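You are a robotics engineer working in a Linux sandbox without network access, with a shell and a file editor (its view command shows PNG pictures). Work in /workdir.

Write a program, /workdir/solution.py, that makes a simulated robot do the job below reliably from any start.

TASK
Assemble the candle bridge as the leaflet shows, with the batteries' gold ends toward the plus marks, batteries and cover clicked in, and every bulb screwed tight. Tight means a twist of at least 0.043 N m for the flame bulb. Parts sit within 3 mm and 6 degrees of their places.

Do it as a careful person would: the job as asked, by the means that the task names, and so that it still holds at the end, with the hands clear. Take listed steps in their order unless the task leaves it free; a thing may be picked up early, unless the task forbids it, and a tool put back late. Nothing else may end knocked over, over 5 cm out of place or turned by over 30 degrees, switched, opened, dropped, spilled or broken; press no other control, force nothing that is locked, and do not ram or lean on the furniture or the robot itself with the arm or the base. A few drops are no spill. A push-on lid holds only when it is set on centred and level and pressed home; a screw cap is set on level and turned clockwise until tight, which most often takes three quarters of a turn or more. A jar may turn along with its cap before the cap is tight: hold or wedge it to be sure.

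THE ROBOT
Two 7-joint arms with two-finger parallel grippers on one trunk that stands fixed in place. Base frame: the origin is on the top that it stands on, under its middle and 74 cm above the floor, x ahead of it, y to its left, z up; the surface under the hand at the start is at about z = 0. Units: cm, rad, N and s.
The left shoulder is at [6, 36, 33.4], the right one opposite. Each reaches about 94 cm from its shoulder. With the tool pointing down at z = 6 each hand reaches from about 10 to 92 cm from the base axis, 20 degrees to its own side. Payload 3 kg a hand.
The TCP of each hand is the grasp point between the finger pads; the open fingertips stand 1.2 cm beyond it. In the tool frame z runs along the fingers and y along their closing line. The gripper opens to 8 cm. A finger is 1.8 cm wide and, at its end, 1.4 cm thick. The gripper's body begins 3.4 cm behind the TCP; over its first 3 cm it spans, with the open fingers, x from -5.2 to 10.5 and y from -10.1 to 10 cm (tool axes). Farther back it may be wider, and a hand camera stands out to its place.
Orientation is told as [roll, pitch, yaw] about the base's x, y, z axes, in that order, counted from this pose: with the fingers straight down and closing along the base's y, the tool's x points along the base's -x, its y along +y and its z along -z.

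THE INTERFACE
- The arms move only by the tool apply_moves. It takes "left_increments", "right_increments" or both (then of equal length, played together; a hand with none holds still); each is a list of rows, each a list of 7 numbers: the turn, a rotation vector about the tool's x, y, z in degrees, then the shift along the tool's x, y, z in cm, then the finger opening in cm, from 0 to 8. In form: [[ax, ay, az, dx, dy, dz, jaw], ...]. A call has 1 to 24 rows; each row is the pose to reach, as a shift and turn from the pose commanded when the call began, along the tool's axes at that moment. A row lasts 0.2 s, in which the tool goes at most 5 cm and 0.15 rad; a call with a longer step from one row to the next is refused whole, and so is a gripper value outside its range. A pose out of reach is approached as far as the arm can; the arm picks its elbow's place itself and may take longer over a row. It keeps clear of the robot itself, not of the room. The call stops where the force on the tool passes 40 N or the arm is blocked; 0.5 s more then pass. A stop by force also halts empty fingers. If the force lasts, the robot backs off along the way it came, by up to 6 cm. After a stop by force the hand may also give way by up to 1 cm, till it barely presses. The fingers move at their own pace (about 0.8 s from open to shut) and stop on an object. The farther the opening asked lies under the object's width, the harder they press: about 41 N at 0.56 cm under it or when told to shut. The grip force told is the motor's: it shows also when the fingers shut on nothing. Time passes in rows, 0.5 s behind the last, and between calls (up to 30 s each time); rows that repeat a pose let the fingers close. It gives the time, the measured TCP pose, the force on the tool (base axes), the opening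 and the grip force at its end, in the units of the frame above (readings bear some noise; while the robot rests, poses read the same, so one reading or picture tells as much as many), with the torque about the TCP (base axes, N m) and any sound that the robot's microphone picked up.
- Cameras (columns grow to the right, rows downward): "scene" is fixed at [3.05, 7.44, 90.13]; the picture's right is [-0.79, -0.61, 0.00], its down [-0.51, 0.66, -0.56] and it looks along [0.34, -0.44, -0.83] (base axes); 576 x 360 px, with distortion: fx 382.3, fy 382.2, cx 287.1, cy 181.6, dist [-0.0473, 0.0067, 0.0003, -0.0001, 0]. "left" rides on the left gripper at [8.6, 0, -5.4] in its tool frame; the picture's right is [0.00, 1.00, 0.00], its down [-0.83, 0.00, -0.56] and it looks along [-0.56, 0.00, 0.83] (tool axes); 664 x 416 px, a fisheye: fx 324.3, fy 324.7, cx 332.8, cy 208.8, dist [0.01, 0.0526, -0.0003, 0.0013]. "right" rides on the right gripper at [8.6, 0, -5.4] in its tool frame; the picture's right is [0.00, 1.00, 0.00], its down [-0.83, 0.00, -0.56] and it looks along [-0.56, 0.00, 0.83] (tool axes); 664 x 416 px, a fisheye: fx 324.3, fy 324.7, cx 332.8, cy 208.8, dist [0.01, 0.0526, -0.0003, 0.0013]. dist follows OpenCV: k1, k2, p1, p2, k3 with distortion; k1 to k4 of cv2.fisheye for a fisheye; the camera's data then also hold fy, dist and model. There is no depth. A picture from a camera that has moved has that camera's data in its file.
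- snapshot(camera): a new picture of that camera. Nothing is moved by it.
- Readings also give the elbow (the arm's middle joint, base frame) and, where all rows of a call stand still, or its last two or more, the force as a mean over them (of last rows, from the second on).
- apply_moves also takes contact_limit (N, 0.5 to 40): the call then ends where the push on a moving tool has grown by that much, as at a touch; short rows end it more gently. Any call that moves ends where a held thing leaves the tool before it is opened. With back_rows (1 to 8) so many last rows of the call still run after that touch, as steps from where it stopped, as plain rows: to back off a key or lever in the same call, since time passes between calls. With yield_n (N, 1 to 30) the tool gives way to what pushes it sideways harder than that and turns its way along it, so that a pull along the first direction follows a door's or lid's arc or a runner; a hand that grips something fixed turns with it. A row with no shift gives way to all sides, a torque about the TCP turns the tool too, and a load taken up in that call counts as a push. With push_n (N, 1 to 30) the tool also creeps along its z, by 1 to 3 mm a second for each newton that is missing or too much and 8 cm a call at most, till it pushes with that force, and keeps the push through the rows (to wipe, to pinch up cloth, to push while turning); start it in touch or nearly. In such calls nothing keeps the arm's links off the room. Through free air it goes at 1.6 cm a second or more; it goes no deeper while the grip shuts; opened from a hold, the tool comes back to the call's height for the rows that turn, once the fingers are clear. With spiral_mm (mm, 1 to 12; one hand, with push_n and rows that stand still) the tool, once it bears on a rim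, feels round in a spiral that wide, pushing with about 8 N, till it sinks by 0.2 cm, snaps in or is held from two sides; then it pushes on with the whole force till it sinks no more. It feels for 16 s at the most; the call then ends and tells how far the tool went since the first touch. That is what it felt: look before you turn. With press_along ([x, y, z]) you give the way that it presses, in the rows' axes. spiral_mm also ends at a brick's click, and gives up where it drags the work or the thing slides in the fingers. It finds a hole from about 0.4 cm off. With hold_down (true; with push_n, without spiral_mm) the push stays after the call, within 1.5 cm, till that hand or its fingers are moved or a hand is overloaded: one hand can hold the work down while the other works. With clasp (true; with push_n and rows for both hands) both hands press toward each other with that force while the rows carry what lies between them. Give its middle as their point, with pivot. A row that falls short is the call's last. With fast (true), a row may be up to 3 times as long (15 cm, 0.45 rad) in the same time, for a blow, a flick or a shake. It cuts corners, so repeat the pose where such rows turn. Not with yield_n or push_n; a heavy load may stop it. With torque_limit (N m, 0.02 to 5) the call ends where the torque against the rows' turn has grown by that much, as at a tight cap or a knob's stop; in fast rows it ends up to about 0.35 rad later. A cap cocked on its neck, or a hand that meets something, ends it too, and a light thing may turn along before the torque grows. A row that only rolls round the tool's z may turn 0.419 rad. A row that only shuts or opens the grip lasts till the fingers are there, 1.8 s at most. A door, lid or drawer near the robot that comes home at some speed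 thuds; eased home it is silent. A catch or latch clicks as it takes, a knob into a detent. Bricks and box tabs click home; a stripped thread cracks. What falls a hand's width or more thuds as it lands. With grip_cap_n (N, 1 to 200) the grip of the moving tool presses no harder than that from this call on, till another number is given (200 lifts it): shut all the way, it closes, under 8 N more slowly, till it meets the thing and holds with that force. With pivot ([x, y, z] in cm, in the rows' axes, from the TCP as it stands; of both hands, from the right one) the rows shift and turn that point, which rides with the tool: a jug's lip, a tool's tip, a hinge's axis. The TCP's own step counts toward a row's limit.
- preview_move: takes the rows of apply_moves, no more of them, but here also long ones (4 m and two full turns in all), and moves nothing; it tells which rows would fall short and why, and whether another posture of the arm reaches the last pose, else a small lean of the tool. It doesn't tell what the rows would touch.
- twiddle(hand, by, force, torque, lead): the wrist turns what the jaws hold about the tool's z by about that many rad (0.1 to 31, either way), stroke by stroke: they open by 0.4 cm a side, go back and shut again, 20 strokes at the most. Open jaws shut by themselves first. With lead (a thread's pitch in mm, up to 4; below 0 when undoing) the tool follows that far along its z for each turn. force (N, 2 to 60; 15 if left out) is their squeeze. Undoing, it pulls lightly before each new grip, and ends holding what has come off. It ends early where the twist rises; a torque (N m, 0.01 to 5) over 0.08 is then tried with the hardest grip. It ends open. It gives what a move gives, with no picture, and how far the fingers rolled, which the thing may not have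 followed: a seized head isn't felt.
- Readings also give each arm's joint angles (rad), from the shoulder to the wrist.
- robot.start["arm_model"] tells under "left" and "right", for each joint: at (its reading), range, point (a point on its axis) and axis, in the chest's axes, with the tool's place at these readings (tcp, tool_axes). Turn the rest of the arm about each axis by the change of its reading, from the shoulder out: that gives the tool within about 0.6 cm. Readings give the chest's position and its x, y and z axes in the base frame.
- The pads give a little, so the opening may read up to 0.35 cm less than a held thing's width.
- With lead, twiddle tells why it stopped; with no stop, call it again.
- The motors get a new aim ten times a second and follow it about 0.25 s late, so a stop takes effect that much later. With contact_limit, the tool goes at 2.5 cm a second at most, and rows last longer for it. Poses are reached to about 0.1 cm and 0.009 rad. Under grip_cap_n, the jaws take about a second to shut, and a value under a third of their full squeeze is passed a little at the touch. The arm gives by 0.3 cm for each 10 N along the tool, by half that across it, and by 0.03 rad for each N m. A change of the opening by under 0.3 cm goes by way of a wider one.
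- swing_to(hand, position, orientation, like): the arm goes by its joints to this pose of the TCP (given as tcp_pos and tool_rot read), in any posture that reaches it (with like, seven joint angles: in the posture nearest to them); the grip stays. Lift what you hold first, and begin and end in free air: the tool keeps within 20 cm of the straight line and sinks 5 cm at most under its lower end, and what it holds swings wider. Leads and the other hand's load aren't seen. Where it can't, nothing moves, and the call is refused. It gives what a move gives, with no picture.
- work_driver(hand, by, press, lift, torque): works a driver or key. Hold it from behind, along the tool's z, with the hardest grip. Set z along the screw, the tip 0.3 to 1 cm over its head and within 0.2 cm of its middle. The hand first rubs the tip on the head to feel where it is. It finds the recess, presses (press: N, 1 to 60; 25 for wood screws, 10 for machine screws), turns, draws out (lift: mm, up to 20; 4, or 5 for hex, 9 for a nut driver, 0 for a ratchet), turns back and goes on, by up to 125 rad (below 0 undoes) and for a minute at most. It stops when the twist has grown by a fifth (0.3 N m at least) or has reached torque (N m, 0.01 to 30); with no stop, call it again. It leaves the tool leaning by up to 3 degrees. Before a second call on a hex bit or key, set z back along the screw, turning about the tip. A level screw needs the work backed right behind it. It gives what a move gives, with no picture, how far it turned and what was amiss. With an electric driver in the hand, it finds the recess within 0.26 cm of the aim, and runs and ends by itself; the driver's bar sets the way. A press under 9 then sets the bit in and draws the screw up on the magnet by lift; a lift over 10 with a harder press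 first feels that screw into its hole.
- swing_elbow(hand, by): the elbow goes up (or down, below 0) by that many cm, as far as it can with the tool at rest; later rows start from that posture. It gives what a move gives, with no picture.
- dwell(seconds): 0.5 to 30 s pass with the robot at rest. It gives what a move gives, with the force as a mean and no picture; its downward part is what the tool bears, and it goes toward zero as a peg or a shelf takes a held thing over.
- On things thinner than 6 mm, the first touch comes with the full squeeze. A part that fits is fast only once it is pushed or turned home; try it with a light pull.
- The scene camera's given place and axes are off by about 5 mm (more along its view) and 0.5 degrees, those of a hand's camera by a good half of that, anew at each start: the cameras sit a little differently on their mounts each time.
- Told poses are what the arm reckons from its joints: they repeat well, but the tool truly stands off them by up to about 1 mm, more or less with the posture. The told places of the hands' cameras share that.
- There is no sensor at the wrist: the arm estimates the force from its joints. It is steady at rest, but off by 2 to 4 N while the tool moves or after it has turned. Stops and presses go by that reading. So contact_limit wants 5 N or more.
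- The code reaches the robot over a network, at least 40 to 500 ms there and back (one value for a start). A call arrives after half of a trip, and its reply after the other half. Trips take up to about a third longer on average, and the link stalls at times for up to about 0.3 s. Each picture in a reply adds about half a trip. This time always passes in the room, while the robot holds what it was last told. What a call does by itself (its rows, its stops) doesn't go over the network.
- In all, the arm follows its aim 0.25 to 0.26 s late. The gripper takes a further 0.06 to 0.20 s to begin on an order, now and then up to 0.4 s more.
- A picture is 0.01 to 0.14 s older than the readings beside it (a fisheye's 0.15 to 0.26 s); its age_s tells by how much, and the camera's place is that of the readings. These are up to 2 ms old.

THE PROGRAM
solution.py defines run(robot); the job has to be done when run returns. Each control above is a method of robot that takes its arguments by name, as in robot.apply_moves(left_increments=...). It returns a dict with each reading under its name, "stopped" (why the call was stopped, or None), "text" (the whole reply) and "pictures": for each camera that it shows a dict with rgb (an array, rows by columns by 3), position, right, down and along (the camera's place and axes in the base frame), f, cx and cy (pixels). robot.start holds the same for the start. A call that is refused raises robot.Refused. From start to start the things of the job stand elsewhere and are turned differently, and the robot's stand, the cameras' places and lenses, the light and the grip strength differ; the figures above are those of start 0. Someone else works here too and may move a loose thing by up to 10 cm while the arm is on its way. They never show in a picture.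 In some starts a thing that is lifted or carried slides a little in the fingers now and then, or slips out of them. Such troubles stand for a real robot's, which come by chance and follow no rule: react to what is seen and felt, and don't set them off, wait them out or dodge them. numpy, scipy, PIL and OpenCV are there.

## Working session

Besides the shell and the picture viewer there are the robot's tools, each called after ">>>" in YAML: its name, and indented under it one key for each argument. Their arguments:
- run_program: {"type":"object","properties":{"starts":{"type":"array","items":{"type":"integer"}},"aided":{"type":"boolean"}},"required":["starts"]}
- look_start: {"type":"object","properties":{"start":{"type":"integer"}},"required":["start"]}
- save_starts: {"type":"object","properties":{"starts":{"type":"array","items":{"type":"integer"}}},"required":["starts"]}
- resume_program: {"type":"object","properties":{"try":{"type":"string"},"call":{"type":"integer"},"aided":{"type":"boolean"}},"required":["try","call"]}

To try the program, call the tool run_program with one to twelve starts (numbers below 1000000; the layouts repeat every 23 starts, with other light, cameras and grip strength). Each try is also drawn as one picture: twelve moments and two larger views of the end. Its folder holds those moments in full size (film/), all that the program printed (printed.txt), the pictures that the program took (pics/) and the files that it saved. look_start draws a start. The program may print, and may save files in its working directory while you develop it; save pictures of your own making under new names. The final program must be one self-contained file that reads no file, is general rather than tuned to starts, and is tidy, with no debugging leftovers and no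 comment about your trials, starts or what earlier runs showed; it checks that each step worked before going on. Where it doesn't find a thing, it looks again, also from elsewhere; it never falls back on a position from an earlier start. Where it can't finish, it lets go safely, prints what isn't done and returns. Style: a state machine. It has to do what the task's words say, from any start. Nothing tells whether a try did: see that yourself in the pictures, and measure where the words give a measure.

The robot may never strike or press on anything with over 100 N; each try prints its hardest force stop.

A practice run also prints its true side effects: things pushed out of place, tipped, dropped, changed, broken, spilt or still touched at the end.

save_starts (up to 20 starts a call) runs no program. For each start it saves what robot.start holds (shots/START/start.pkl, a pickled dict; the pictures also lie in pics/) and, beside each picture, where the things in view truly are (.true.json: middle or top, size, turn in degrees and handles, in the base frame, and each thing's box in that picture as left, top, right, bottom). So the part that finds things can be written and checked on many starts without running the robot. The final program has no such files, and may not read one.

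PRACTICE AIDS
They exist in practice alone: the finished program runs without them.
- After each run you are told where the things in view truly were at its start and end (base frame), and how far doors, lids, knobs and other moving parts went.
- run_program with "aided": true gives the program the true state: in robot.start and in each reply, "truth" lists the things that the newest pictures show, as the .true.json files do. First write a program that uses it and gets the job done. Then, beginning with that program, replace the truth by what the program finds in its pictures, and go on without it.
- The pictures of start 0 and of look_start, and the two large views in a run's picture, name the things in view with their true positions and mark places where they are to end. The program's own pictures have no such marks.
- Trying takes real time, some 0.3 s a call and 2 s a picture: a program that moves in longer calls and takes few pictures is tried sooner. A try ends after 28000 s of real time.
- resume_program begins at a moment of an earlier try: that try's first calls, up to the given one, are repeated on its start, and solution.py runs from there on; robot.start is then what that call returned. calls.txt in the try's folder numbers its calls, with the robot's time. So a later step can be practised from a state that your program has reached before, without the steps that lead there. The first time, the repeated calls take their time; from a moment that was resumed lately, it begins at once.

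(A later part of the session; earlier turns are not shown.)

```bash
cd /workdir; cat src/h_plan.py
```

```text
# ---------------------------------------------------------------- grips

SLIGHT_LEANS = (0, 0.08, -0.08, 0.16, -0.16)
LEANS = np.radians([0, 15, -15, 30, -30, 45, -45, 60, -60, 75, -75, 90, -90])
YAWS = np.radians(np.arange(0, 360, 15))
GAP = 1.0      # by so much the fingers stand wider than a part that they come to
SLACK = 0.4    # and at least by so much when they leave it
STROKES = {1.2: 0, 0.6: 1.0}   # rad by which the wrist may turn a bulb at a time, and how little that is liked


# The tool in the part's frame once it holds the part and as it comes to it, the width that the fingers close on,
# their opening before, and how little the grip is liked.
Grip = namedtuple("Grip", "pose entry width opening cost")


def grip_at(point, axes, on_pad, width, cost=0.0):
    """The grip that lays a point (x, z) of the pads on a point of the part."""
    pose = Pose(vec(*point) - axes @ vec(on_pad[0], 0, on_pad[1]), axes)
    return Grip(pose, pose, width, width + GAP, cost)


def fingertips_at(point, yaw, lean):
    """The tool's pose in which the lowest edge of the fingertips is at the point."""
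    return grip_at(point, tool_axes(yaw, lean), (-0.9 * np.sign(lean), 1.2), 0).pose


def side_grips(along, width, cost=0.0):
    """Grips across a round part: with the pads' middle, or with their end where the table is near."""
    return [*(grip_at((0, 0, along), tool_axes(0, lean), (0, 0.3), width, cost) for lean in LEANS[:9]),
            *(grip_at((0, 0, along), tool_axes(0, lean), (0.25 * np.sign(lean), 0.75), width, cost + 0.1) for lean in LEANS[5:])]


def end_grips(length):
    return [grip_at((0, 0, 0), turn(vec(1, 0, 0), side * np.pi / 2), (0, 0.85), length) for side in (1, -1)]


def offset_grips(grips):
    """Where room is short, the hand comes down a little aside, and the fingers draw the part over as they close."""
    return [grip._replace(entry=grip.pose.shifted(side * grip.pose.R[:, 1]), opening=grip.opening + 2, cost=grip.cost + 1.5)
            for grip in grips if grip.width > 3 and grip.cost < 4 for side in (1, -1)]


def askew_grips(grips):
    """For more room still, the hand also tips aside; the cover then stays askew in the fingers."""
    def tipped(grip, side, shift):
        return grip.pose.times(Pose(vec(0, side * shift, 0), turn(vec(1, 0, 0), 0.3 * side)))

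    return [Grip(tipped(grip, side, 0.3), tipped(grip, side, 1), 4.2, 7.0, 4.5) for grip in grips for side in (1, -1)]


def swivel_grips(width):
    """Grips from above on a round part that lies; the fingers come at an angle to it, and turn it as they close."""
    grips = [grip_at((0, 0, 0), tool_axes(0, lean), (0, 0.65), width, 5.0) for lean in LEANS[-2:]]
    return [grip._replace(entry=grip.pose.rolled(angle), opening=grip.opening + 3.2 * abs(angle))
            for grip in grips for angle in (0.4, -0.4, 0.8, -0.8)]


def turning_grips():
    """Grips that stand the cover on its end when it lies on its back or side, and lay it down from there."""
    slants = np.radians([135, -135])
    across = [grip_at((0, 0, -0.4), tool_axes(0, lean), (0, 0.3), 4.0, 1.0) for lean in slants]
    on_rim = [grip_at((0, 1.55 * side, 0), turn(vec(1, 0, 0), side * np.pi / 2) @ tool_axes(0, lean), (0, 0.3), 3.1, 1.0)
              for side in (1, -1) for lean in slants]
    return across + on_rim


GRIPS = {
    BATTERY: [*end_grips(4.95), *side_grips(0, 2.5, 0.5), *side_grips(1.6, 2.5, 2.0)[3:], *side_grips(-1.6, 2.5, 2.0)[3:]],
    COVER: [*(grip_at((3.1, 0, 0.95), tool_axes(yaw), (0, 0.9), 4.0) for yaw in (0, np.pi)),
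            *(grip_at((x, 0, 0.95), tool_axes(yaw, lean), (0, 0.9), 4.0, 4.0)
              for x in (2.3, 3.1, 3.9) for yaw in (0, np.pi) for lean in (0, 0.12, -0.12) if lean or x != 3.1),
            *(grip_at((x, 0, 0.4), tool_axes(0, lean), (0, 0.3), 4.0, 0.5 + 0.1 * abs(x))
              for x in (0, 4.5, -4.5) for lean in LEANS[[0, 3, 4, 5]])],
    RING: [grip_at((0, 0, 0.25 * abs(lean)), tool_axes(0, lean), (np.clip(-1.2 * lean, -0.55, 0.55), 0.85), 3.8, abs(lean))
           for lean in LEANS[:7]],
    SLEEVE: [*side_grips(1.9, 2.2), *side_grips(0.6, 2.2, 0.3), *end_grips(5.8)],
    BULB: [grip_at((0, 0, -0.1), TOOL_DOWN, (0, 0.3), 1.95), *side_grips(-0.1, 1.95, 1.5)[1:]],
}
for flat in (RING, BATTERY, COVER):
    GRIPS[flat] += offset_grips(GRIPS[flat])
GRIPS[COVER] += askew_grips(GRIPS[COVER][:2]) + turning_grips()
for lying, thickness in ((BATTERY, 2.5), (SLEEVE, 2.2), (BULB, 1.95)):
    GRIPS[lying] += swivel_grips(thickness)


def alike(kind, pose, spins=24):
    """All the poses in which a part would lie as it does in this one."""
    if not kind.is_round:
        return [pose, pose.rolled(np.pi)]
    poses = []
    for z in (pose.R[:, 2], -pose.R[:, 2])[:1 + (kind in (RING, SLEEVE))]:
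        y = unit(cross(z, UP if abs(z[2]) < 0.7 else vec(1, 0, 0)))
        poses += [Pose(pose.p, R) for R in np.column_stack([cross(y, z), y, z]) @ turn(UP, np.arange(spins) * 2 * np.pi / spins)]
    return poses


# ---------------------------------------------------------------- planning

class Trouble(Exception):
    """A step did not go as it should, or can't be done."""


# A hand's pose at its work, the pose from which it goes straight there, the one it goes on to, and a posture.
Stance = namedtuple("Stance", "cost hand pose before after q")
Transfer = namedtuple("Transfer", "cost part grip pick place goals seat", defaults=[None])
Drag = namedtuple("Drag", "thing stance opening")


def tilt_cost(R):
    tilt = np.arccos(np.clip(-R[..., 2, 2], -1, 1))
    return np.where(tilt < 1.6, 1.5 * tilt ** 2, np.inf)


def crowding(clearance, wanted):
    cost = 2 * np.maximum(1 - clearance / wanted, 0) ** 2 + 6 * np.maximum(0.22 * wanted - clearance, 0) * (wanted > 1)
    return np.where(clearance > 0.08, cost, np.inf)


def placed(points, p, R):
    """The points of a hand at each of its poses."""
    return points @ np.swapaxes(R, 1, 2) + p[:, None]


def pick_choices(part, grip, spins):
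    tools = [pose.times(grip.entry) for pose in alike(part.kind, part.pose, spins)]
    swivels = grip.pose.gap(grip.entry)[1] > 0.1
    return [(np.inf if swivels and tool.R[2, 2] > -0.85 else 0, tool, tool.backed(4), tool.raised(2)) for tool in tools]


def along_bulb(kind, tool):
    """Whether a tool, given in the part's frame, holds a bulb so that the wrist can turn it in."""
    return kind is BULB and tool.R[2, 2] < -0.998 and norm(tool.local(np.zeros(3))[:2]) < 0.15


def stay(tool):
    return [(0, tool)]


def strokes(tool):
    """A hand that leans to get within its reach turns a bulb in short strokes only."""
    lean = norm(tool.R[:2, 2])
    return [(cost + 12 * lean, tool.rolled(stroke)) for stroke, cost in STROKES.items() if stroke * lean < 0.11]


def place_choices(kind, goals, grip):
    """`goals` lists (cost, pose of the part, height from which it comes down). The camera has to look down at the place."""
    onward = strokes if along_bulb(kind, grip.pose) else stay
    return [(cost + extra if tool.R[2] @ CAMERA_LOOKS < -0.1 else np.inf, tool, tool.raised(height), after)
            for cost, goal, height in goals
            for tool in (pose.times(grip.pose) for pose in alike(kind, goal)) for extra, after in onward(tool)]


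def overturned(part):
    return part.kind is COVER and part.axis[2] < 0.7


def spot_goals(part, spot):
    """The ways to lay a part down at a spot on the table. An overturned cover is righted by way of standing on its end."""
    kind, goals = part.kind, []
    ways = {BATTERY: [LYING], COVER: [np.eye(3)]}.get(kind, stances(kind))
    turning = overturned(part) and abs(part.pose.R[2, 0]) < 0.7
    for axes in [LYING] if turning else ways:
        place = spot + (0.05 - (kind.corners @ axes[2]).min()) * UP
        yaws = np.arange(8 if turning else 4) * np.pi / 4 if axes is LYING or kind is COVER else [0.0]
        goals += [(0.0, Pose(place, turn(UP, yaw) @ axes), 4.0) for yaw in yaws]
    return goals


class Planner:
    """Chooses grips, stances and routes that the arms reach and that keep clear of the scene."""

    def __init__(self, scene, arms):
        self.scene, self.arms = scene, arms
        for arm in arms.values():
            arm.park_toward(scene.bridge.pose.p)
        self.shunned = []    # stances in which there was trouble
        self.caution = 0.0   # room that the arms keep besides, after such troubles

    def shun(self, stance):
        self.shunned.append(stance)
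        self.caution += 0.2

    def forgive(self):
        self.shunned, self.caution = [], 0.0

    def is_shunned(self, stance):
        return any(stance.hand == other.hand and norm(stance.pose.p - other.pose.p) < 0.5
                   and np.trace(stance.pose.R.T @ other.pose.R) > 2.96 for other in self.shunned)

    def arm_room(self, hand, q):
        """The least room that the arm has in each posture: from the scene, and from where the robot keeps it clear of itself."""
        arm, other = self.arms[hand], self.arms[HANDS[hand == "left"]]
        middles, radii = arm.balls(q)
        column = arm.shoulder[2] / 2 * UP
        gaps = [self.scene.distance(middles, within=10), middles[..., 2], norm((middles - other.shoulder)[..., :2]) - 9,
                from_bar(middles, arm.shoulder - column, column) - 9]
        points = np.concatenate([middles, placed(PALM_POINTS[hand][:60], *arm.joints(q)[2:])], 1)
        bars = (from_bar(points, arm.shoulder, arm.shoulder_bar(q)[:, None]),
                from_bar(points, other.shoulder, other.shoulder_bar(other.parked)))
        shoulders = np.min(bars, 0) - 8.5 - np.append(radii, np.full(60, -0.6))
        return np.minimum((np.min(gaps, 0) - radii).min(1), shoulders.min(1)) - self.caution

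    def effort(self, hand, q):
        return self.arms[hand].strain(q) + crowding(self.arm_room(hand, q), 3.0)

    def postures(self, hand, p, R):
        """The posture of least effort for each pose, and that effort: the easiest one, unless that is cramped."""
        q, strain = self.arms[hand].choices(p, R)
        rows, efforts = np.arange(len(p)), np.full(strain.shape, np.inf)
        easiest = rows, strain.argmin(1)
        efforts[easiest] = strain[easiest] + crowding(self.arm_room(hand, q[easiest]), 3.0)
        rivals = (strain + 0.5 < efforts[easiest][:, None]) & (np.arange(strain.shape[1]) % 2 == 0)
        if rivals.any():
            efforts[rivals] = self.effort(hand, q[rivals])
        return q[rows, efforts.argmin(1)], efforts.min(1)

    def stances(self, choices, opening, but=None, hands=HANDS):
        """The workable ones among choices of (cost, pose, before, after), for any of the hands, the best first."""
        if not choices:
            return []
        p, R = stacked([choice[1] for choice in choices])

        def crowded(costs, points, wanted):
            left, extra = np.isfinite(costs), np.zeros(len(costs))
            extra[left] = crowding(self.scene.clearance(placed(points, p[left], R[left]), but), wanted)
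            return costs + extra

        shared, found = crowded(tilt_cost(R) + [choice[0] for choice in choices], finger_points(opening), 0.8), []
        for hand in hands:
            rough = np.where(np.isfinite(crowded(shared, PALM_POINTS[hand][:60], 1.5)), shared, np.inf)
            costs = crowded(rough, PALM_POINTS[hand], 1.5)
            left = np.flatnonzero(np.isfinite(costs))
            if len(left):
                found += [Stance(costs[i] + effort, hand, *choices[i][1:], q)
                          for i, q, effort in zip(left, *self.postures(hand, p[left], R[left])) if effort < np.inf]
        return sorted(found, key=lambda stance: stance.cost)

    def along(self, hand, q, *poses):
        """The posture in which the arm ends if it goes straight through the poses from q; None if it can't."""
        steps = line(poses)
        track, through = self.arms[hand].follow(q, steps)
        palms = placed(PALM_POINTS[hand], *stacked(steps))
        if through and min(self.scene.clearance(palms).min(), self.arm_room(hand, track).min()) > 0:
            return track[-1]

    def best(self, stances):
        """The best of the stances from which the arm gets on to its poses before and after, in some posture;
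        it is better still if it gets on farther straight."""
        chosen, least = None, np.inf
        for stance in itertools.filterfalse(self.is_shunned, stances):
            arm, way_in = self.arms[stance.hand], unit(stance.before.p - stance.pose.p)
            if stance.cost > least:
                break
            postures = np.array([stance.q, *arm.others(stance.pose)])
            efforts = self.effort(stance.hand, postures)
            for q, cost in zip(postures, stance.cost + efforts - efforts[0]):
                if cost < least and all(self.reaches(stance, q, end) for end in (stance.before, stance.after)):
                    cost += 1.0 * (not self.reaches(stance, q, stance.before.shifted(5 * way_in)))
                    if cost < least:
                        chosen, least = stance._replace(q=q, cost=cost), cost - 0.2
        return chosen

    def reaches(self, stance, q, pose):
        return self.along(stance.hand, q, stance.pose, pose) is not None

    def transfer(self, parts, goals, hands=HANDS, spins=24):
        """The best way for one hand to take one of the parts to one of the goals, or None."""
        kind = parts[0].kind
        grips = GRIPS[kind]

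        def least_tilt(poses):
            axes = np.array([pose.R for one in poses for pose in alike(kind, one)])
            return np.array([tilt_cost(axes @ grip.pose.R).min() for grip in grips])

        @functools.cache
        def options(number, part):
            grip = grips[number]
            if part:
                return self.stances(pick_choices(part, grip, spins), grip.opening, part, hands)
            return self.stances(place_choices(kind, goals, grip), grip.width + SLACK, None, hands)

        @functools.cache
        def best(number, part, hand):
            return self.best(stance for stance in options(number, part) if stance.hand == hand)

        placing = least_tilt([goal for _, goal, _ in goals]) + [grip.cost for grip in grips]
        bounds = [(bound, number, part) for part in parts for number, bound in enumerate(placing + least_tilt([part.pose]))]
        chosen, least = None, np.inf
        for (bound, number, part), hand in itertools.product(sorted(bounds, key=lambda entry: entry[0]), hands):
            if bound < least and options(number, None):
                costs = [min((s.cost for s in options(number, at) if s.hand == hand), default=np.inf) for at in (part, None)]
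                if grips[number].cost + sum(costs) < least and best(number, part, hand) and best(number, None, hand):
                    pick, place = best(number, part, hand), best(number, None, hand)
                    wrist_flip = 2 * max(abs(pick.q[4] - place.q[4]) - 1, 0)
                    cost = grips[number].cost + pick.cost + place.cost + wrist_flip
                    if cost < least:
                        chosen, least = Transfer(cost, part, grips[number], pick, place, goals), cost - 0.2
        return chosen

    def seat_goals(self, seat):
        pose = self.scene.part_at(seat).pose
        return [(cost, pose.raised(drop), max(seat.entry - drop, 0) + 1) for drop, cost in seat.drops.items()]

    def set_aside(self, part, onward):
        """A transfer of the part to a free spot, from which it can go on to the goals `onward`, if there are any."""
        if not any(self.best(self.stances(pick_choices(part, grip, 72), grip.opening, part)) for grip in GRIPS[part.kind]):
            return None
        for spot in self.scene.free_spots(part):
            goals = spot_goals(part, spot)
            transfer = self.transfer([part], goals) or self.transfer([part], goals, spins=72)
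            if transfer:
                before, part.pose = part.pose, transfer.place.pose.times(transfer.grip.pose.inverse())
                goes_on = self.set_aside(part, onward) if overturned(part) else not onward or self.transfer([part], onward)
                part.pose = before
                if goes_on:
                    return transfer

    def next_transfer(self, seat):
        """The transfer that fills the seat, else one that prepares that, else None."""
        parts = [part for part in self.scene.loose if part.kind is seat.kind]
        free = [part for part in parts if not self.scene.lying_on(part)]
        goals = self.seat_goals(seat)
        direct, awkward = free and self.transfer(free, goals), None
        if not (direct and (direct.cost < 7 or direct.part.set_aside)):
            near = {other: None for part in parts for other in self.scene.in_the_way(part) if not direct}
            hiding = [other for other in self.scene.loose if other.foot > 0.6 and not parts]
            for part in (*free, *near, *hiding):
                transfer = part.set_aside < 2 and self.set_aside(part, part in free and goals)
                if transfer and transfer.cost < 9:
                    return transfer
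                awkward = awkward or transfer
        return awkward or direct and direct._replace(seat=seat)

    def bridge_drag(self, hand):
        """A drag of the bridge by its middle post, if it stands too near a base; or None."""
        by = self.scene.way_out()
        if by is not None:
            stance = self.over(self.scene.seats[-1], hand, -3.5, LEANS[:5], 3, 3, lambda tool: [(0, tool.shifted(by))])
            return Drag(self.scene.bridge, stance, 3.0)

    def part_drag(self, part):
        """A drag of a part that has too little room for a proper grip; the fingers take it between them as it lies."""
        found = []
        for yaw in YAWS:
            opening = min(np.ptp(part.pose.apply(part.kind.corners) @ tool_axes(yaw)[:, 1]) + GAP, 8)
            tools = [fingertips_at(vec(*part.pose.p[:2], max(part.foot, 0) + 0.2), yaw, lean) for lean in LEANS[:9]]
            tools = [tool.shifted((part.pose.p - tool.apply(0.6 * UP)) * (1, 1, 0)) for tool in tools]
            found += [(stance, opening) for stance in self.stances([(0, tool, tool.raised(3), tool) for tool in tools], opening)]
        found.sort(key=lambda entry: entry[0].cost)
        for by, (stance, opening) in itertools.product(self.scene.ways_off(part), found[:12]):
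            if self.scene.slides(stance.pose.apply(hand_points(stance.hand, opening)), by, part):
                stance = self.best([stance._replace(after=stance.pose.shifted(by))])
                if stance:
                    return Drag(part, stance, opening)

    def next_drag(self, seat):
        parts = [part for part in self.scene.loose if part.kind is seat.kind and part.set_aside < 3]
        return next(filter(None, map(self.part_drag, parts)), None)

    def placing(self, transfer, held):
        """The stance in which a held part is let go as planned, else at a free spot or where it was; what it is laid on;
        and its pose there. The hand makes up for a slight swing of the part in the fingers only where it has room."""
        grips = [transfer.grip._replace(pose=held.pose.inverse(), cost=0)]
        if transfer.grip.pose.gap(grips[0].pose)[1] < 0.1:
            grips.append(transfer.grip._replace(pose=Pose(held.pose.p, transfer.grip.pose.R.T).inverse(), cost=1))
        planned = self.seat_goals(transfer.seat) if transfer.seat else transfer.goals
        spots = [spot_goals(transfer.part, spot) for spot in self.scene.free_spots(transfer.part)]
        for goals in filter(None, (planned, *spots, [(0, transfer.part.pose, 4.0)])):
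            support = self.scene.bridge if transfer.seat and goals is planned else self.scene.mat
            if support is self.scene.mat:
                goals = [(cost + 4 * drop, goal.raised(drop), height) for cost, goal, height in goals for drop in (0, 0.3)]
            choices = [(cost + grip.cost, *poses) for grip in grips for cost, *poses in place_choices(held.kind, goals, grip)]
            stance = self.best(self.stances(choices, transfer.grip.width + SLACK, None, [transfer.pick.hand]))
            if stance:
                return stance, support, support.pose.inverse().times(stance.pose.times(held.pose))
        raise Trouble(f"no place for the {held.kind.name}")

    def has_room(self, hand, tool, opening, but=None):
        return bool(self.stances([(0, tool, tool, tool)], opening, but, [hand]))

    def over(self, seat, hand, height, leans, opening, lead_in, onward=stay):
        """The best stance, by choice of the given hand, with the lowest edge of the fingertips so high over the
        middle of a seated part. `onward` tells the poses that the tool may go on to, with their costs."""
        point = self.scene.part_at(seat).pose.raised(height).p
        yaws = heading(self.scene.bridge.pose.R[:, 0]) + YAWS
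        tools = [fingertips_at(point, yaw, lean) for yaw in yaws for lean in leans]
        choices = [(cost, tool, tool.raised(lead_in), after) for tool in tools for cost, after in onward(tool)]
        stances = self.stances(choices, opening, seat)
        stance = self.best(sorted((s._replace(cost=s.cost + 0.7 * (s.hand != hand)) for s in stances), key=lambda s: s.cost))
        if not stance:
            self.forgive()
            raise Trouble(f"no hand gets to the {seat.name}")
        return stance


class Route:
    """Finds postures through which an arm swings from one posture to another, with some points of its hand clear."""

    def __init__(self, planner, hand, start, goal, points):
        self.planner, self.hand, self.arm, self.points = planner, hand, planner.arms[hand], points
        self.ends = np.array([start, goal])
        self.random = np.random.default_rng(len(planner.shunned))

    def rooms(self, q):
        """The room of the hand, of the arm, and over parts that may have come to stand anywhere."""
        points = placed(self.points, *self.arm.joints(q)[2:])
        arm = self.planner.arm_room(self.hand, q)
        return np.stack([self.planner.scene.clearance(points), arm, points[..., 2].min(1) - 6], 1)

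    def no_tighter(self, postures, q):
        """Which of the postures leave as much room as q does, or enough."""
        rooms = self.rooms(np.vstack([q, postures]))
        return (rooms[1:] > np.minimum(rooms[0], 1.2) - 0.1).all(1) & np.isfinite(self.arm.strain(postures, 0.02)), rooms[1:]

    def passable(self, a, b, gain):
        """A swing may be tight only near ends that are; it has to gain so much room for each cm away from them."""
        count = max(norm(self.arm.pose(a).p - self.arm.pose(b).p) / 1.5, np.abs(a - b).max() / 0.1) + 3
        for way in (np.linspace(a, b, int(count / 4) + 3), np.linspace(a, b, int(count))):
            places, rooms = self.arm.joints(way)[2], self.rooms(way)
            eased = rooms[[0, -1]] - 0.15 + gain * norm(places[:, None] - places[[0, -1]])[..., None]
            if (rooms < np.minimum(1.8, eased.min(1))).any():
                return False
        return True

    def rise(self, q):
        """Steps straight up."""
        pose = self.arm.pose(q)
        track = self.arm.follow(q, line([pose, pose.at_height(max(30, pose.p[2]))], 4.0))[0]
        return track[self.no_tighter(track, q)[0]]

    def climb(self, q):
        """Short steps by the joints toward the open space ahead of the shoulder."""
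        chain = [q]
        for _ in range(18):
            here = chain[-1]
            tries = here + self.random.normal(size=(200, 7)) * self.random.uniform(0.02, 0.2, (200, 1))
            places = self.arm.joints(tries)[2]
            offsets = places - self.arm.shoulder
            cost = (np.abs(offsets[:, 2]) + 0.4 * np.abs(norm(offsets[:, :2]) - 42) + 0.1 * np.abs(offsets[:, 1])
                    + 3 * self.arm.strain(tries) + 2 * norm(tries - self.ends.mean(0))
                    + 3 * np.maximum(norm(places - self.arm.pose(here).p) - 4, 0))
            best = cost.argsort()[:50:2]
            free, rooms = self.no_tighter(tries[best], q)
            ranked = tries[best[free][np.argsort(cost[best[free]] - 2 * rooms[free, 0])]]
            chain += itertools.islice((there for there in ranked if self.passable(here, there, 0)), 1)
        return chain[1:]

    def crossing(self, a, b):
        """The postures, if any, by way of which the arm gets from a to b; None if there are none."""
        if self.passable(a, b, 0.15):
            return []
        tries = (a + b) / 2 + self.random.normal(size=(100, 7)) * np.linspace(0.05, 0.7, 100)[:, None]
        roomy = tries[(self.rooms(tries) > 1.8).all(1) & np.isfinite(self.arm.strain(tries))]
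        return next(([q] for q in roomy if self.passable(a, q, 0.15) and self.passable(q, b, 0.15)), None)

    def cut_short(self, q, chain):
        """The chain of postures after q without those that can be left out; None if it is barred."""
        for number in reversed(range(len(chain))):
            if self.passable(q, chain[number], 0.15 if number else 0):
                rest = self.cut_short(chain[number], chain[number + 1:]) if number + 1 < len(chain) else []
                return None if rest is None else [chain[number], *rest]

    def find(self):
        start, goal = self.ends
        if self.passable(start, goal, 0.15):
            return [goal]
        for ascent in (self.rise, self.climb, self.climb, self.climb):
            up, down = [start, *ascent(start)], [goal, *ascent(goal)]
            crossing = self.crossing(up[-1], down[-1])
            route = crossing is not None and self.cut_short(start, [*up[1:], *crossing, *down[::-1]])
            if route:
                return route
```

```bash
cd /workdir; cat src/j_job.py
```

```text
# ---------------------------------------------------------------- the job

SEEN = 0.2
# Where else to try a part that sits up on the rim of its seat: along the camera's view and across it.
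SECOND_TRIES = [(0, 0), (0, 0), (0.2, 0), (-0.2, 0), (0, 0.2), (0, -0.2)]
MOST_SURVEYS, MOST_TROUBLES = 5, 30   # surveys for one seat, troubles in all

State = enum.Enum("State", "SURVEY CHOOSE DRAG LOOK PICK CARRY ALIGN INSERT RELEASE CHECK PRESS SCREW RECOVER FINISH")


def survey_poses(middle, number):
    """Hands and poses from which the cameras see the workplace; they differ from one survey to the next."""
    shift = vec(np.sin(2.4 * number), np.cos(2.4 * number)) * (3, 7) * (number > 0)
    for x, z, pitch, offsets in ((55, 40, 0.3, (40, 14, -14, -40)), (33, 42, 0.58, (-38, -13, 13, 38))):
        for offset in offsets:
            place = vec(x, middle + offset) + shift
            name = "left" if place[1] > (-12 if offset == max(offsets) else 0) else "right"
            yield name, Pose(vec(*place, z), tool_axes(np.clip(heading(place - BASES[name]), -0.7, 0.7), pitch))


def unseen_table(middle):
    """What the arms keep clear of before the first survey: a table whose wall stands just beyond that survey's poses."""
    mat = Thing(MAT, level_pose(31, middle, 0, 0))
    return Scene(Thing(BRIDGE, mat.pose), mat, leaflet_at(mat, 0))


def near(place, radius):
    return lambda places: norm((places - place)[..., :2]) < radius


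class Job:
    """The state machine: each state is a method that does one step and names the next state."""

    def __init__(self, robot):
        self.link = Link(robot)
        self.hands = {name: Hand(self.link, name) for name in HANDS}
        self.hand = self.hands["left"]
        self.middle = np.mean([hand.pose.p[1] for hand in self.hands.values()])
        self.scene = None
        self.planner = Planner(unseen_table(self.middle), {name: hand.arm for name, hand in self.hands.items()})
        self.seat = self.transfer = self.haul = self.stance = None
        self.support = self.goal = None   # what the held part is to be laid on, and its pose in that thing's frame
        self.grasp = None                 # the held part's pose in the tool's frame, as gripped or after a slide
        self.height = None                # of the part over its seat, as last seen
        self.bridge_drags = 3             # tries that are left for dragging the bridge
        self.surveys = self.idle_surveys = self.troubles = self.carries = self.misses = 0

    def run(self):
        state = State.SURVEY
        while state is not State.FINISH and self.troubles < MOST_TROUBLES:
            try:
                state = self.step(state)
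            except (Trouble, ValueError, IndexError) as trouble:   # the latter two where a fit or a plan comes to nothing
                print(f"{state.name.lower()}: {trouble}")
                self.troubles += 1
                state = State.CHOOSE if state is State.RECOVER and self.scene else State.RECOVER
        self.step(State.FINISH)

    @property
    def held(self):
        return self.transfer and self.hands[self.transfer.pick.hand].held

    def step(self, state):
        return getattr(self, state.name.lower())()

    # ------------------------------------------------------------ moving

    def use(self, name):
        """Takes a hand into work, with the other one out of its way."""
        for other in HANDS:
            if other != name:
                self.park(other)
        self.hand = self.hands[name]

    def park(self, name):
        self.hand = self.hands[name]
        arm = self.hand.arm
        if np.abs(self.hand.q - arm.parked).max() > 0.25:
            self.travel(arm.pose(arm.parked), arm.parked)

    def travel(self, pose, q=None):
        hand = self.hand
        if q is None:
            (q,), (strain,) = hand.arm.easiest(*stacked([pose]))
            if strain == np.inf:
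                raise Trouble("no posture reaches that pose")
        points = hand_points(hand.name, hand.opening)
        if hand.held:
            points = np.vstack([points, hand.held.pose.apply(hand.held.kind.hull)])
        route = Route(self.planner, hand.name, hand.q, q, points).find()
        if not route:
            raise Trouble("no clear route")
        for posture in route[:-1]:
            hand.swing(posture)
        hand.swing(q, pose)

    def farthest(self, q, start, ends):
        """The first of the ends that the arm reaches straight from the start, and its posture there."""
        for end in ends:
            posture = self.planner.along(self.hand.name, q, start, end)
            if posture is not None:
                return end, posture
        return ends[-1], None

    def approach(self, stance, outposts):
        """Travels to the first of the outposts from which the hand can go straight on to the stance."""
        self.use(stance.hand)
        self.stance = stance
        self.travel(*self.farthest(stance.q, stance.pose, [*outposts, stance.before]))

    def withdraw(self, height):
        """Rises by that much, or as far as there is room."""
        pose = self.hand.pose
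        ends = [pose.raised(share * height) for share in (1, 0.8, 0.6, 0.4)]
        self.hand.play(line([pose, self.farthest(self.hand.q, pose, [*ends, pose.raised(2)])[0]], 2.0))

    # ------------------------------------------------------------ seeing

    def shows(self, views, thing, *but):
        """Faint colours will do where the edges are right."""
        others = self.scene.things(thing, *but)
        return (evidence(thing, views, others) or 0) > (0.04 if agreement(thing, views, others) > 0.6 else SEEN)

    def locate_bridge(self, views):
        bridge = self.scene.bridge
        for attempt in range(4):
            if attempt == 1:
                found = candidates(BRIDGE, views, [self.scene.leaflet], near(bridge.pose.p, 16), 3)
            if attempt and not found:
                break
            guess = found.pop(0) if attempt else Thing(BRIDGE, bridge.pose)
            before, bridge.pose = bridge.pose, guess.pose
            fit(bridge, views, (0.3, 0.3, 0.08, 0, 0, 0.015), self.scene.things(bridge), span=10)
            if agreement(bridge, views, self.scene.things(bridge)) > 0.48:
                return True
            bridge.pose = before
        self.scene.stale = True
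        raise Trouble("the bridge is not to be seen at its place")

    def locate(self, thing, views):
        """Fits a thing anew, and tells whether it was found; if it isn't about where it was, it is looked for round about."""
        return self.locate_bridge(views) if thing is self.scene.bridge else self.locate_part(thing, views)

    def locate_part(self, part, views):
        others, place = self.scene.things(part), part.pose.p
        if refine(part, views, others) and self.shows(views[-1:], part):
            return True
        for found in find(part.kind, 1, views[-1:], others, near(place, 14), SEEN):
            part.pose = found.pose
            return True
        self.scene.loose.remove(part)
        self.scene.stale = True
        return False

    def locate_held(self, view):
        """Fits the part in the fingers, where it may have slid down or swung a little."""
        held = self.held
        if abs(self.hand.opening - self.transfer.grip.width) > 0.5:
            raise Trouble(f"the {held.kind.name} has left the fingers")
        part = Thing(held.kind, view.tool.times(self.grasp))
        fit(part, [View(view.rgb, view.camera, view.tool, view.opening)], (0.04, 0.04, 0.3, 0.02, 0.02, 0), span=10)
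        held.pose = view.tool.inverse().times(part.pose)
        if held.pose.gap(self.grasp)[0] > 0.2:
            self.grasp = held.pose

    def height_on_seat(self, part, views):
        """How high the views show the part over its seat; None unless it is squarely there."""
        seated = part.pose = self.scene.part_at(self.seat).pose
        fit(part, views, (0.1, 0.1, 0.4, 0.03, 0.03, 0.03), self.scene.things(self.seat), span=16)
        offset, askew = part.pose.p - seated.p, norm(to_rotvec(motion(part.kind, seated, part.pose).R))
        if self.shows(views, part, self.seat) and norm(offset[:2]) < 0.4 and askew < (0.1 if self.seat.fast else 0.2):
            return offset[2]

    # ------------------------------------------------------------ the states

    def survey(self):
        """Looks over the whole workplace and takes stock."""
        if self.idle_surveys == MOST_SURVEYS:
            return State.FINISH
        views, working = [], self.hand
        for name, pose in sorted(survey_poses(self.middle, self.surveys), key=lambda entry: entry[0] != working.name):
            with contextlib.suppress(Trouble):
                self.use(name)
                self.travel(pose)
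                views.append(self.hand.look())
                self.hand.camera.tints.append(table_tint(views[-1].rgb))
        self.surveys += 1
        self.idle_surveys += 1
        if self.scene:
            self.locate_bridge(views)
            self.seat.filled = self.seat.filled or self.shows(views, self.scene.part_at(self.seat))
        else:
            bridges = candidates(BRIDGE, views, [], lambda places: np.abs(places[:, 0] - 32) < 40) if views else []
            if not bridges:
                return State.SURVEY
            calibrate(views, bridges[0])
            mat = find_mat(views)
            self.scene = Scene(bridges[0], mat, find_leaflet(views, mat))
            self.planner = Planner(self.scene, self.planner.arms)
        self.scene.take_stock(views, self.held)
        return State.CHOOSE

    def choose(self):
        """Takes up the leaflet's next step, and plans how a part gets there."""
        self.stance = None
        self.seat = next((seat for seat in self.scene.seats if not seat.done), None)
        if not self.seat:
            return State.FINISH
        if self.scene.stale:
            return State.SURVEY
        if self.held:
            return State.CARRY
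        if self.seat.filled:
            return State.CHECK
        if self.bridge_drags:
            self.bridge_drags -= 1
            self.haul = self.planner.bridge_drag(self.hand.name)
            if self.haul:
                return State.DRAG
            self.bridge_drags = 0
        self.transfer = self.planner.next_transfer(self.seat)
        if self.transfer:
            return State.LOOK
        self.planner.forgive()
        self.haul = self.planner.next_drag(self.seat)
        if self.haul:
            return State.DRAG
        print(f"no way to the {self.seat.name} yet")
        return State.SURVEY

    def drag(self):
        """Takes the bridge's middle post or a loose part between the fingers, and draws it to where there is more room."""
        thing, stance, opening = self.haul
        thing.set_aside += 1
        self.approach(stance, [stance.before.raised(by) for by in (6, 3)])
        hand, planned = self.hand, thing.pose.p
        hand.set_jaw(opening)
        if not self.locate(thing, [hand.look()]) or norm(thing.pose.p - planned) > 0.8:
            return State.CHOOSE
        start = stance.pose.shifted((thing.pose.p - planned) * (1, 1, 0))
        hand.move(start.raised(3))
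        if hand.feel(start, 10) > 0.4:
            raise Trouble(f"the hand met something on its way to the {thing.kind.name}")
        hand.set_jaw(0, grip_cap_n=SQUEEZE[thing.kind])
        if hand.opening < 1:
            raise Trouble(f"the fingers did not close on the {thing.kind.name}")
        self.bridge_drags = 0
        hand.feel(start.shifted(stance.after.p - stance.pose.p), 18)
        thing.pose = thing.pose.shifted((hand.pose.p - start.p) * (1, 1, 0))
        hand.set_jaw(opening)
        self.withdraw(7)
        self.locate(thing, [hand.look()])
        return State.CHOOSE

    def look(self):
        """Comes up to the part and measures it from close by."""
        part, grip, pick = self.transfer.part, self.transfer.grip, self.transfer.pick
        self.approach(pick, [pick.pose.backed(by) for by in (13, 10, 7)])
        self.hand.jaw, planned, views = grip.opening, part.pose, []
        for by in (7, 4):
            views.append(self.hand.look())
            if not self.locate(part, views):
                self.planner.shun(pick)
                return State.CHOOSE
            tool = motion(part.kind, planned, part.pose).times(pick.pose)
            distance, angle = pick.pose.gap(tool)
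            if distance > 1.5 or angle > 0.3 or not self.planner.has_room(pick.hand, tool, grip.opening, part):
                return State.CHOOSE
            self.stance = pick._replace(pose=tool)
            self.hand.move(tool.backed(by))
        return State.PICK

    def pick(self):
        """Closes the fingers on the part and lifts it."""
        hand, part, grip = self.hand, self.transfer.part, self.transfer.grip
        if hand.feel(self.stance.pose, 10) > 0.3:
            raise Trouble(f"the hand met something on its way to the {part.kind.name}")
        hand.set_jaw(0, grip_cap_n=SQUEEZE[part.kind])
        if abs(hand.opening - grip.width) > 0.4:
            raise Trouble(f"the fingers closed to {hand.opening:.1f} cm at the {part.kind.name}")
        self.scene.loose.remove(part)
        error = hand.pose.inverse().times(self.stance.pose)
        self.grasp = grip.pose.inverse().nudged(np.hstack([error.p, to_rotvec(error.R)]) * (1, 0, 1, 0, 1, 0))
        hand.held, self.carries = Thing(part.kind, self.grasp), 0
        self.withdraw(6)
        self.locate_held(hand.look())
        return State.CARRY

    def carry(self):
        """Brings the part over its place, in a stance that suits how it lies in the fingers.
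        If that has come to nothing twice, the part is set aside, to be gripped anew."""
        self.use(self.transfer.pick.hand)
        self.stance = None
        self.carries += 1
        if self.carries > 2:
            self.transfer = self.transfer._replace(seat=None, goals=[])
        stance, self.support, self.goal = self.planner.placing(self.transfer, self.held)
        self.approach(stance, [stance.before.raised(by) for by in (5, 3)])
        self.misses = 0
        return State.ALIGN

    def aim(self):
        """The tool's pose at which the part is to be let go."""
        return self.support.pose.times(self.goal).times(self.held.pose.inverse())

    def align(self):
        """Measures the part in the fingers and the bridge, from higher up and from just over the place."""
        views, hover = [], norm(self.stance.before.p - self.stance.pose.p)
        for _ in range(2):
            views.append(self.hand.look())
            self.locate_held(views[-1])
            if self.support is self.scene.bridge:
                self.locate_bridge(views)
            distance, angle = self.aim().gap(self.stance.pose)
            if distance > 1.0 or angle > 0.12 or not self.planner.has_room(self.hand.name, self.aim(), self.hand.opening):
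                self.troubles += 1
                return State.CARRY
            aside = self.aim().R[:, 1]
            along, across = SECOND_TRIES[self.misses]
            self.hand.move(self.aim().raised(hover).shifted(along * cross(aside, UP) + across * aside))
        return State.INSERT

    def insert(self):
        """Lowers the part by feel; if it sits up on a rim, it is tried again a little aside."""
        hand, start = self.hand, self.hand.pose
        end = start.at_height(self.aim().p[2])
        depth = start.p[2] - end.p[2]
        gentle = start.raised(-min(depth, 1.6))
        if hand.feel(gentle, 6, 0.2) < 0.15 and depth > 1.6:
            hand.feel(end, 8)
        if hand.pose.p[2] - end.p[2] < max(0.5 * (depth - 1), 0.3):
            turning = self.support is self.scene.bridge and along_bulb(self.held.kind, self.held.pose.inverse())
            return State.SCREW if turning and self.free_stroke() else State.RELEASE
        hand.move(start)
        self.misses += 1
        if self.misses == len(SECOND_TRIES):
            raise Trouble(f"the {self.held.kind.name} does not go onto its place")
        return State.ALIGN

    def free_stroke(self):
        """The longest stroke that the hand has room for where it stands, or 0."""
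        hand = self.hand
        ends = [end for _, end in strokes(hand.pose) if self.planner.along(hand.name, hand.q, hand.pose, end) is not None]
        return max((hand.pose.gap(end)[1] for end in ends), default=0)

    def release(self):
        """Lets go and rises; a part that was only set aside is measured where it lies."""
        part, self.hand.held = Thing(self.held.kind, self.hand.pose.times(self.held.pose)), None
        self.hand.set_jaw(self.hand.opening + 1.5 * SLACK)
        if self.support is self.scene.bridge:
            self.seat.filled = True
            self.withdraw(max(7, self.seat.entry + 1))
            return State.CHECK
        part.set_aside = self.transfer.part.set_aside + (not overturned(self.transfer.part))
        self.scene.loose.append(part)
        self.withdraw(8)
        self.locate(part, [self.hand.look()])
        return State.CHOOSE

    def check(self):
        """Looks whether the part sits on its seat, if need be from two places, and what is left to do to it."""
        seat, part, views = self.seat, self.scene.part_at(self.seat), []
        for lift in (2, 7):
            if views or norm(self.hand.pose.p - part.pose.p) > 16:
                self.approach(self.planner.over(seat, self.hand.name, max(seat.entry, 6) + lift, LEANS[:7], 6, 0), [])
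            views.append(self.hand.look())
            self.locate_bridge(views)
            self.height = self.height_on_seat(part, views)
            if self.height is not None and self.height < (0.45 if seat.fast else 1.2):
                if not seat.fast:
                    return State.SCREW if seat.kind is BULB else State.PRESS
                seat.done, self.idle_surveys, self.planner.caution = True, 0, 0.0
                print(f"done: {seat.name}")
                return State.CHOOSE
        print(f"the {seat.name} is not on its seat")
        seat.empty()
        self.scene.loose.append(part)
        self.locate(part, views)
        return State.CHOOSE

    def press(self):
        """Presses a battery or the cover home with shut fingers."""
        top = (self.seat.kind.corners @ self.seat.pose.R[2]).max()
        stance = self.planner.over(self.seat, self.hand.name, top, LEANS[:5], 0, 2.5)
        self.approach(stance, [stance.before.raised(3)])
        hand = self.hand
        hand.set_jaw(0)
        self.link.heard = ""
        hand.move(stance.before)
        hand.feel(stance.pose.raised(-0.4), 16, 0.2)
        self.seat.fast = "snap" in self.link.heard or hand.pose.p[2] - stance.pose.p[2] < 0.2
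        self.withdraw(2.5)
        hand.jaw = 6.0
        self.withdraw(5)
        if not self.seat.fast:
            raise Trouble(f"the {self.seat.name} did not click in")
        return State.CHECK

    def screw(self):
        """Turns the bulb in, stroke by stroke, till two strokes in a row meet the twist of a tight one."""
        if not self.held:
            stance = self.planner.over(self.seat, self.hand.name, self.height - 1.0, SLIGHT_LEANS, 3.2, 3.4, strokes)
            self.approach(stance, [stance.before.raised(3)])
            self.hand.set_jaw(3.2)
            self.hand.move(stance.before)
            self.hand.feel(stance.pose, 8)
        hand, pose, stroke, tight_strokes = self.hand, self.hand.pose, self.free_stroke() or min(STROKES), 0
        hand.held, self.seat.filled = None, True
        for _ in range(int(29 / stroke)):
            rolled, tight = hand.twist(stroke)
            tight_strokes = tight_strokes + 1 if tight else 0
            if tight_strokes == 2:
                self.seat.fast = True
                break
            pose = pose.raised(-0.1 * PITCH * rolled / (2 * np.pi))
            hand.move(pose)
        self.withdraw(7)
        if not self.seat.fast:
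            raise Trouble(f"the {self.seat.name} does not get tight")
        return State.CHECK

    def recover(self):
        """Gets the hand clear after a trouble, and keeps from the stance in which it came."""
        hand, stance, self.stance = self.hand, self.stance, None
        if not self.scene:
            return State.SURVEY
        if stance:
            self.planner.shun(stance)
        self.link.call("dwell", seconds=0.5)
        if hand.held and abs(hand.opening - self.transfer.grip.width) > 0.5:
            hand.held, self.scene.stale = None, True
        if not hand.held:
            hand.set_jaw(max(hand.opening + GAP, 3))
        if hand.pose.p[2] < 24:
            self.withdraw(8)
        return State.CHOOSE

    def finish(self):
        """Lets go of what is held, takes the hands away and tells what is not done."""
        if self.held:
            with contextlib.suppress(Trouble):
                self.approach(self.transfer.pick, [])
                self.hand.feel(self.transfer.pick.pose, 6)
                self.hand.held = None
                self.hand.set_jaw(self.transfer.grip.opening)
                self.withdraw(8)
        for name in HANDS:
            with contextlib.suppress(Trouble):
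                self.park(name)
        left = [seat.name for seat in (self.scene.seats if self.scene else leaflet_steps()) if not seat.done]
        print("not done: " + ", ".join(left) if left else "the candle bridge is assembled")


def run(robot):
    Job(robot).run()
```

```bash
cd /workdir; cat dev/lg.sh dev/mk.sh; cat dev/t70.py; ls runs/037_start194 | head; grep -n "no way\|closed to\|not done\|Trouble\|done:" runs/037_start194/printed.txt | head -40; cat runs/037_start194/printed.txt | head -50
```

```text
#!/bin/bash
# lg.sh RUN 'start-regex' [nlines] [width] : log from the first match on, surveys shortened
awk -v pat="$2" '$0~pat{f=1} f' /workdir/runs/$1/dbg.txt | awk '/^SURVEY/{s=1;print;next} /^[A-Z]/{s=0} {if(!s||$0!~/^ #/)print}' | sed 's/ g=[0-9.]*//; s/, /,/g; s/ cpu=.*//' | cut -c1-${4:-150} | head -${3:-60}
#!/bin/bash
# mk.sh final | mk.sh ['python line'] [experiment file]
cd /workdir; cat src/a_head.py src/b_kin.py src/c_shapes.py src/c2_hand.py src/[d-z]_*.py > solution.py
if [ "$1" != final ]; then cat dev/dbg.py >> solution.py; [ -n "$2" ] && cat dev/$2 >> solution.py; [ -n "$1" ] && echo "$1" >> solution.py; fi; python3 -m py_compile solution.py && wc -l solution.py
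exec(open('/workdir/dev/t22.py').read().split("if __name__")[0])
run=sys.argv[1]; n=int(sys.argv[2]) if len(sys.argv)>2 else None
S,Pl=planner_from(run,n); print('bridge',S.bridge.pose.p,np.degrees(heading(S.bridge.pose.R[:,0])),[s.name for s in S.seats if not s.filled])
seat=next(s for s in S.seats if not s.done)
for part in [p for p in S.loose if p.kind is seat.kind]:
    print(part.kind.name,part.pose.p,part.axis)
    for gi,grip in enumerate(GRIPS[part.kind]):
        ch=pick_choices(part,grip,72); p,R=stacked([c[1] for c in ch])
        c0=tilt_cost(R)+[c[0] for c in ch]; ok=np.isfinite(c0)
        f=ok&(S.clearance(placed(finger_points(grip.opening),p,R),part)>0.08)
        o=f'{gi:2d} tilt {ok.sum():3d} fing {f.sum():3d}'
        for h in HANDS:
            g=f&(S.clearance(placed(PALM_POINTS[h],p,R),part)>0.08)
            if g.any():
                q,st=Pl.arms[h].easiest(p[g],R[g]); k=np.isfinite(st).sum(); e=np.isfinite(Pl.postures(h,p[g],R[g])[1]).sum()
            else: k=e=0
            o+=f' | {h} palm {g.sum():3d} ik {k:3d} room {e:3d}'
        b=Pl.best(Pl.stances(ch,grip.opening,part))
        print(o, b and (b.hand,round(b.cost,1),tl(b)))
calls.txt
ck113.pkl
ck133.pkl
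ck162.pkl
ck202.pkl
ck214.pkl
ck218.pkl
ck253.pkl
ck283.pkl
ck318.pkl
1:done: battery at -3 cm
2:done: battery at +3 cm
4:done: cover at +0 cm
5:pick: the fingers closed to 0.0 cm at the drip ring
6:done: drip ring at -12 cm
7:done: drip ring at +12 cm
8:done: drip ring at -6 cm
9:done: drip ring at +6 cm
10:no way to the drip ring at +0 cm yet
11:no way to the drip ring at +0 cm yet
12:no way to the drip ring at +0 cm yet
13:no way to the drip ring at +0 cm yet
14:no way to the drip ring at +0 cm yet
15:no way to the drip ring at +0 cm yet
16:not done: drip ring at +0 cm, sleeve at -12 cm, sleeve at +12 cm, sleeve at -6 cm, sleeve at +6 cm, sleeve at +0 cm, bulb at -12 cm, bulb at +12 cm, bulb at -6 cm, bulb at +6 cm, bulb at +0 cm
done: battery at -3 cm
done: battery at +3 cm
carry: stopped (right hand): the held thing left the tool; the commanded pose is now the measured one
done: cover at +0 cm
pick: the fingers closed to 0.0 cm at the drip ring
done: drip ring at -12 cm
done: drip ring at +12 cm
done: drip ring at -6 cm
done: drip ring at +6 cm
no way to the drip ring at +0 cm yet
no way to the drip ring at +0 cm yet
no way to the drip ring at +0 cm yet
no way to the drip ring at +0 cm yet
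no way to the drip ring at +0 cm yet
no way to the drip ring at +0 cm yet
not done: drip ring at +0 cm, sleeve at -12 cm, sleeve at +12 cm, sleeve at -6 cm, sleeve at +6 cm, sleeve at +0 cm, bulb at -12 cm, bulb at +12 cm, bulb at -6 cm, bulb at +6 cm, bulb at +0 cm
```

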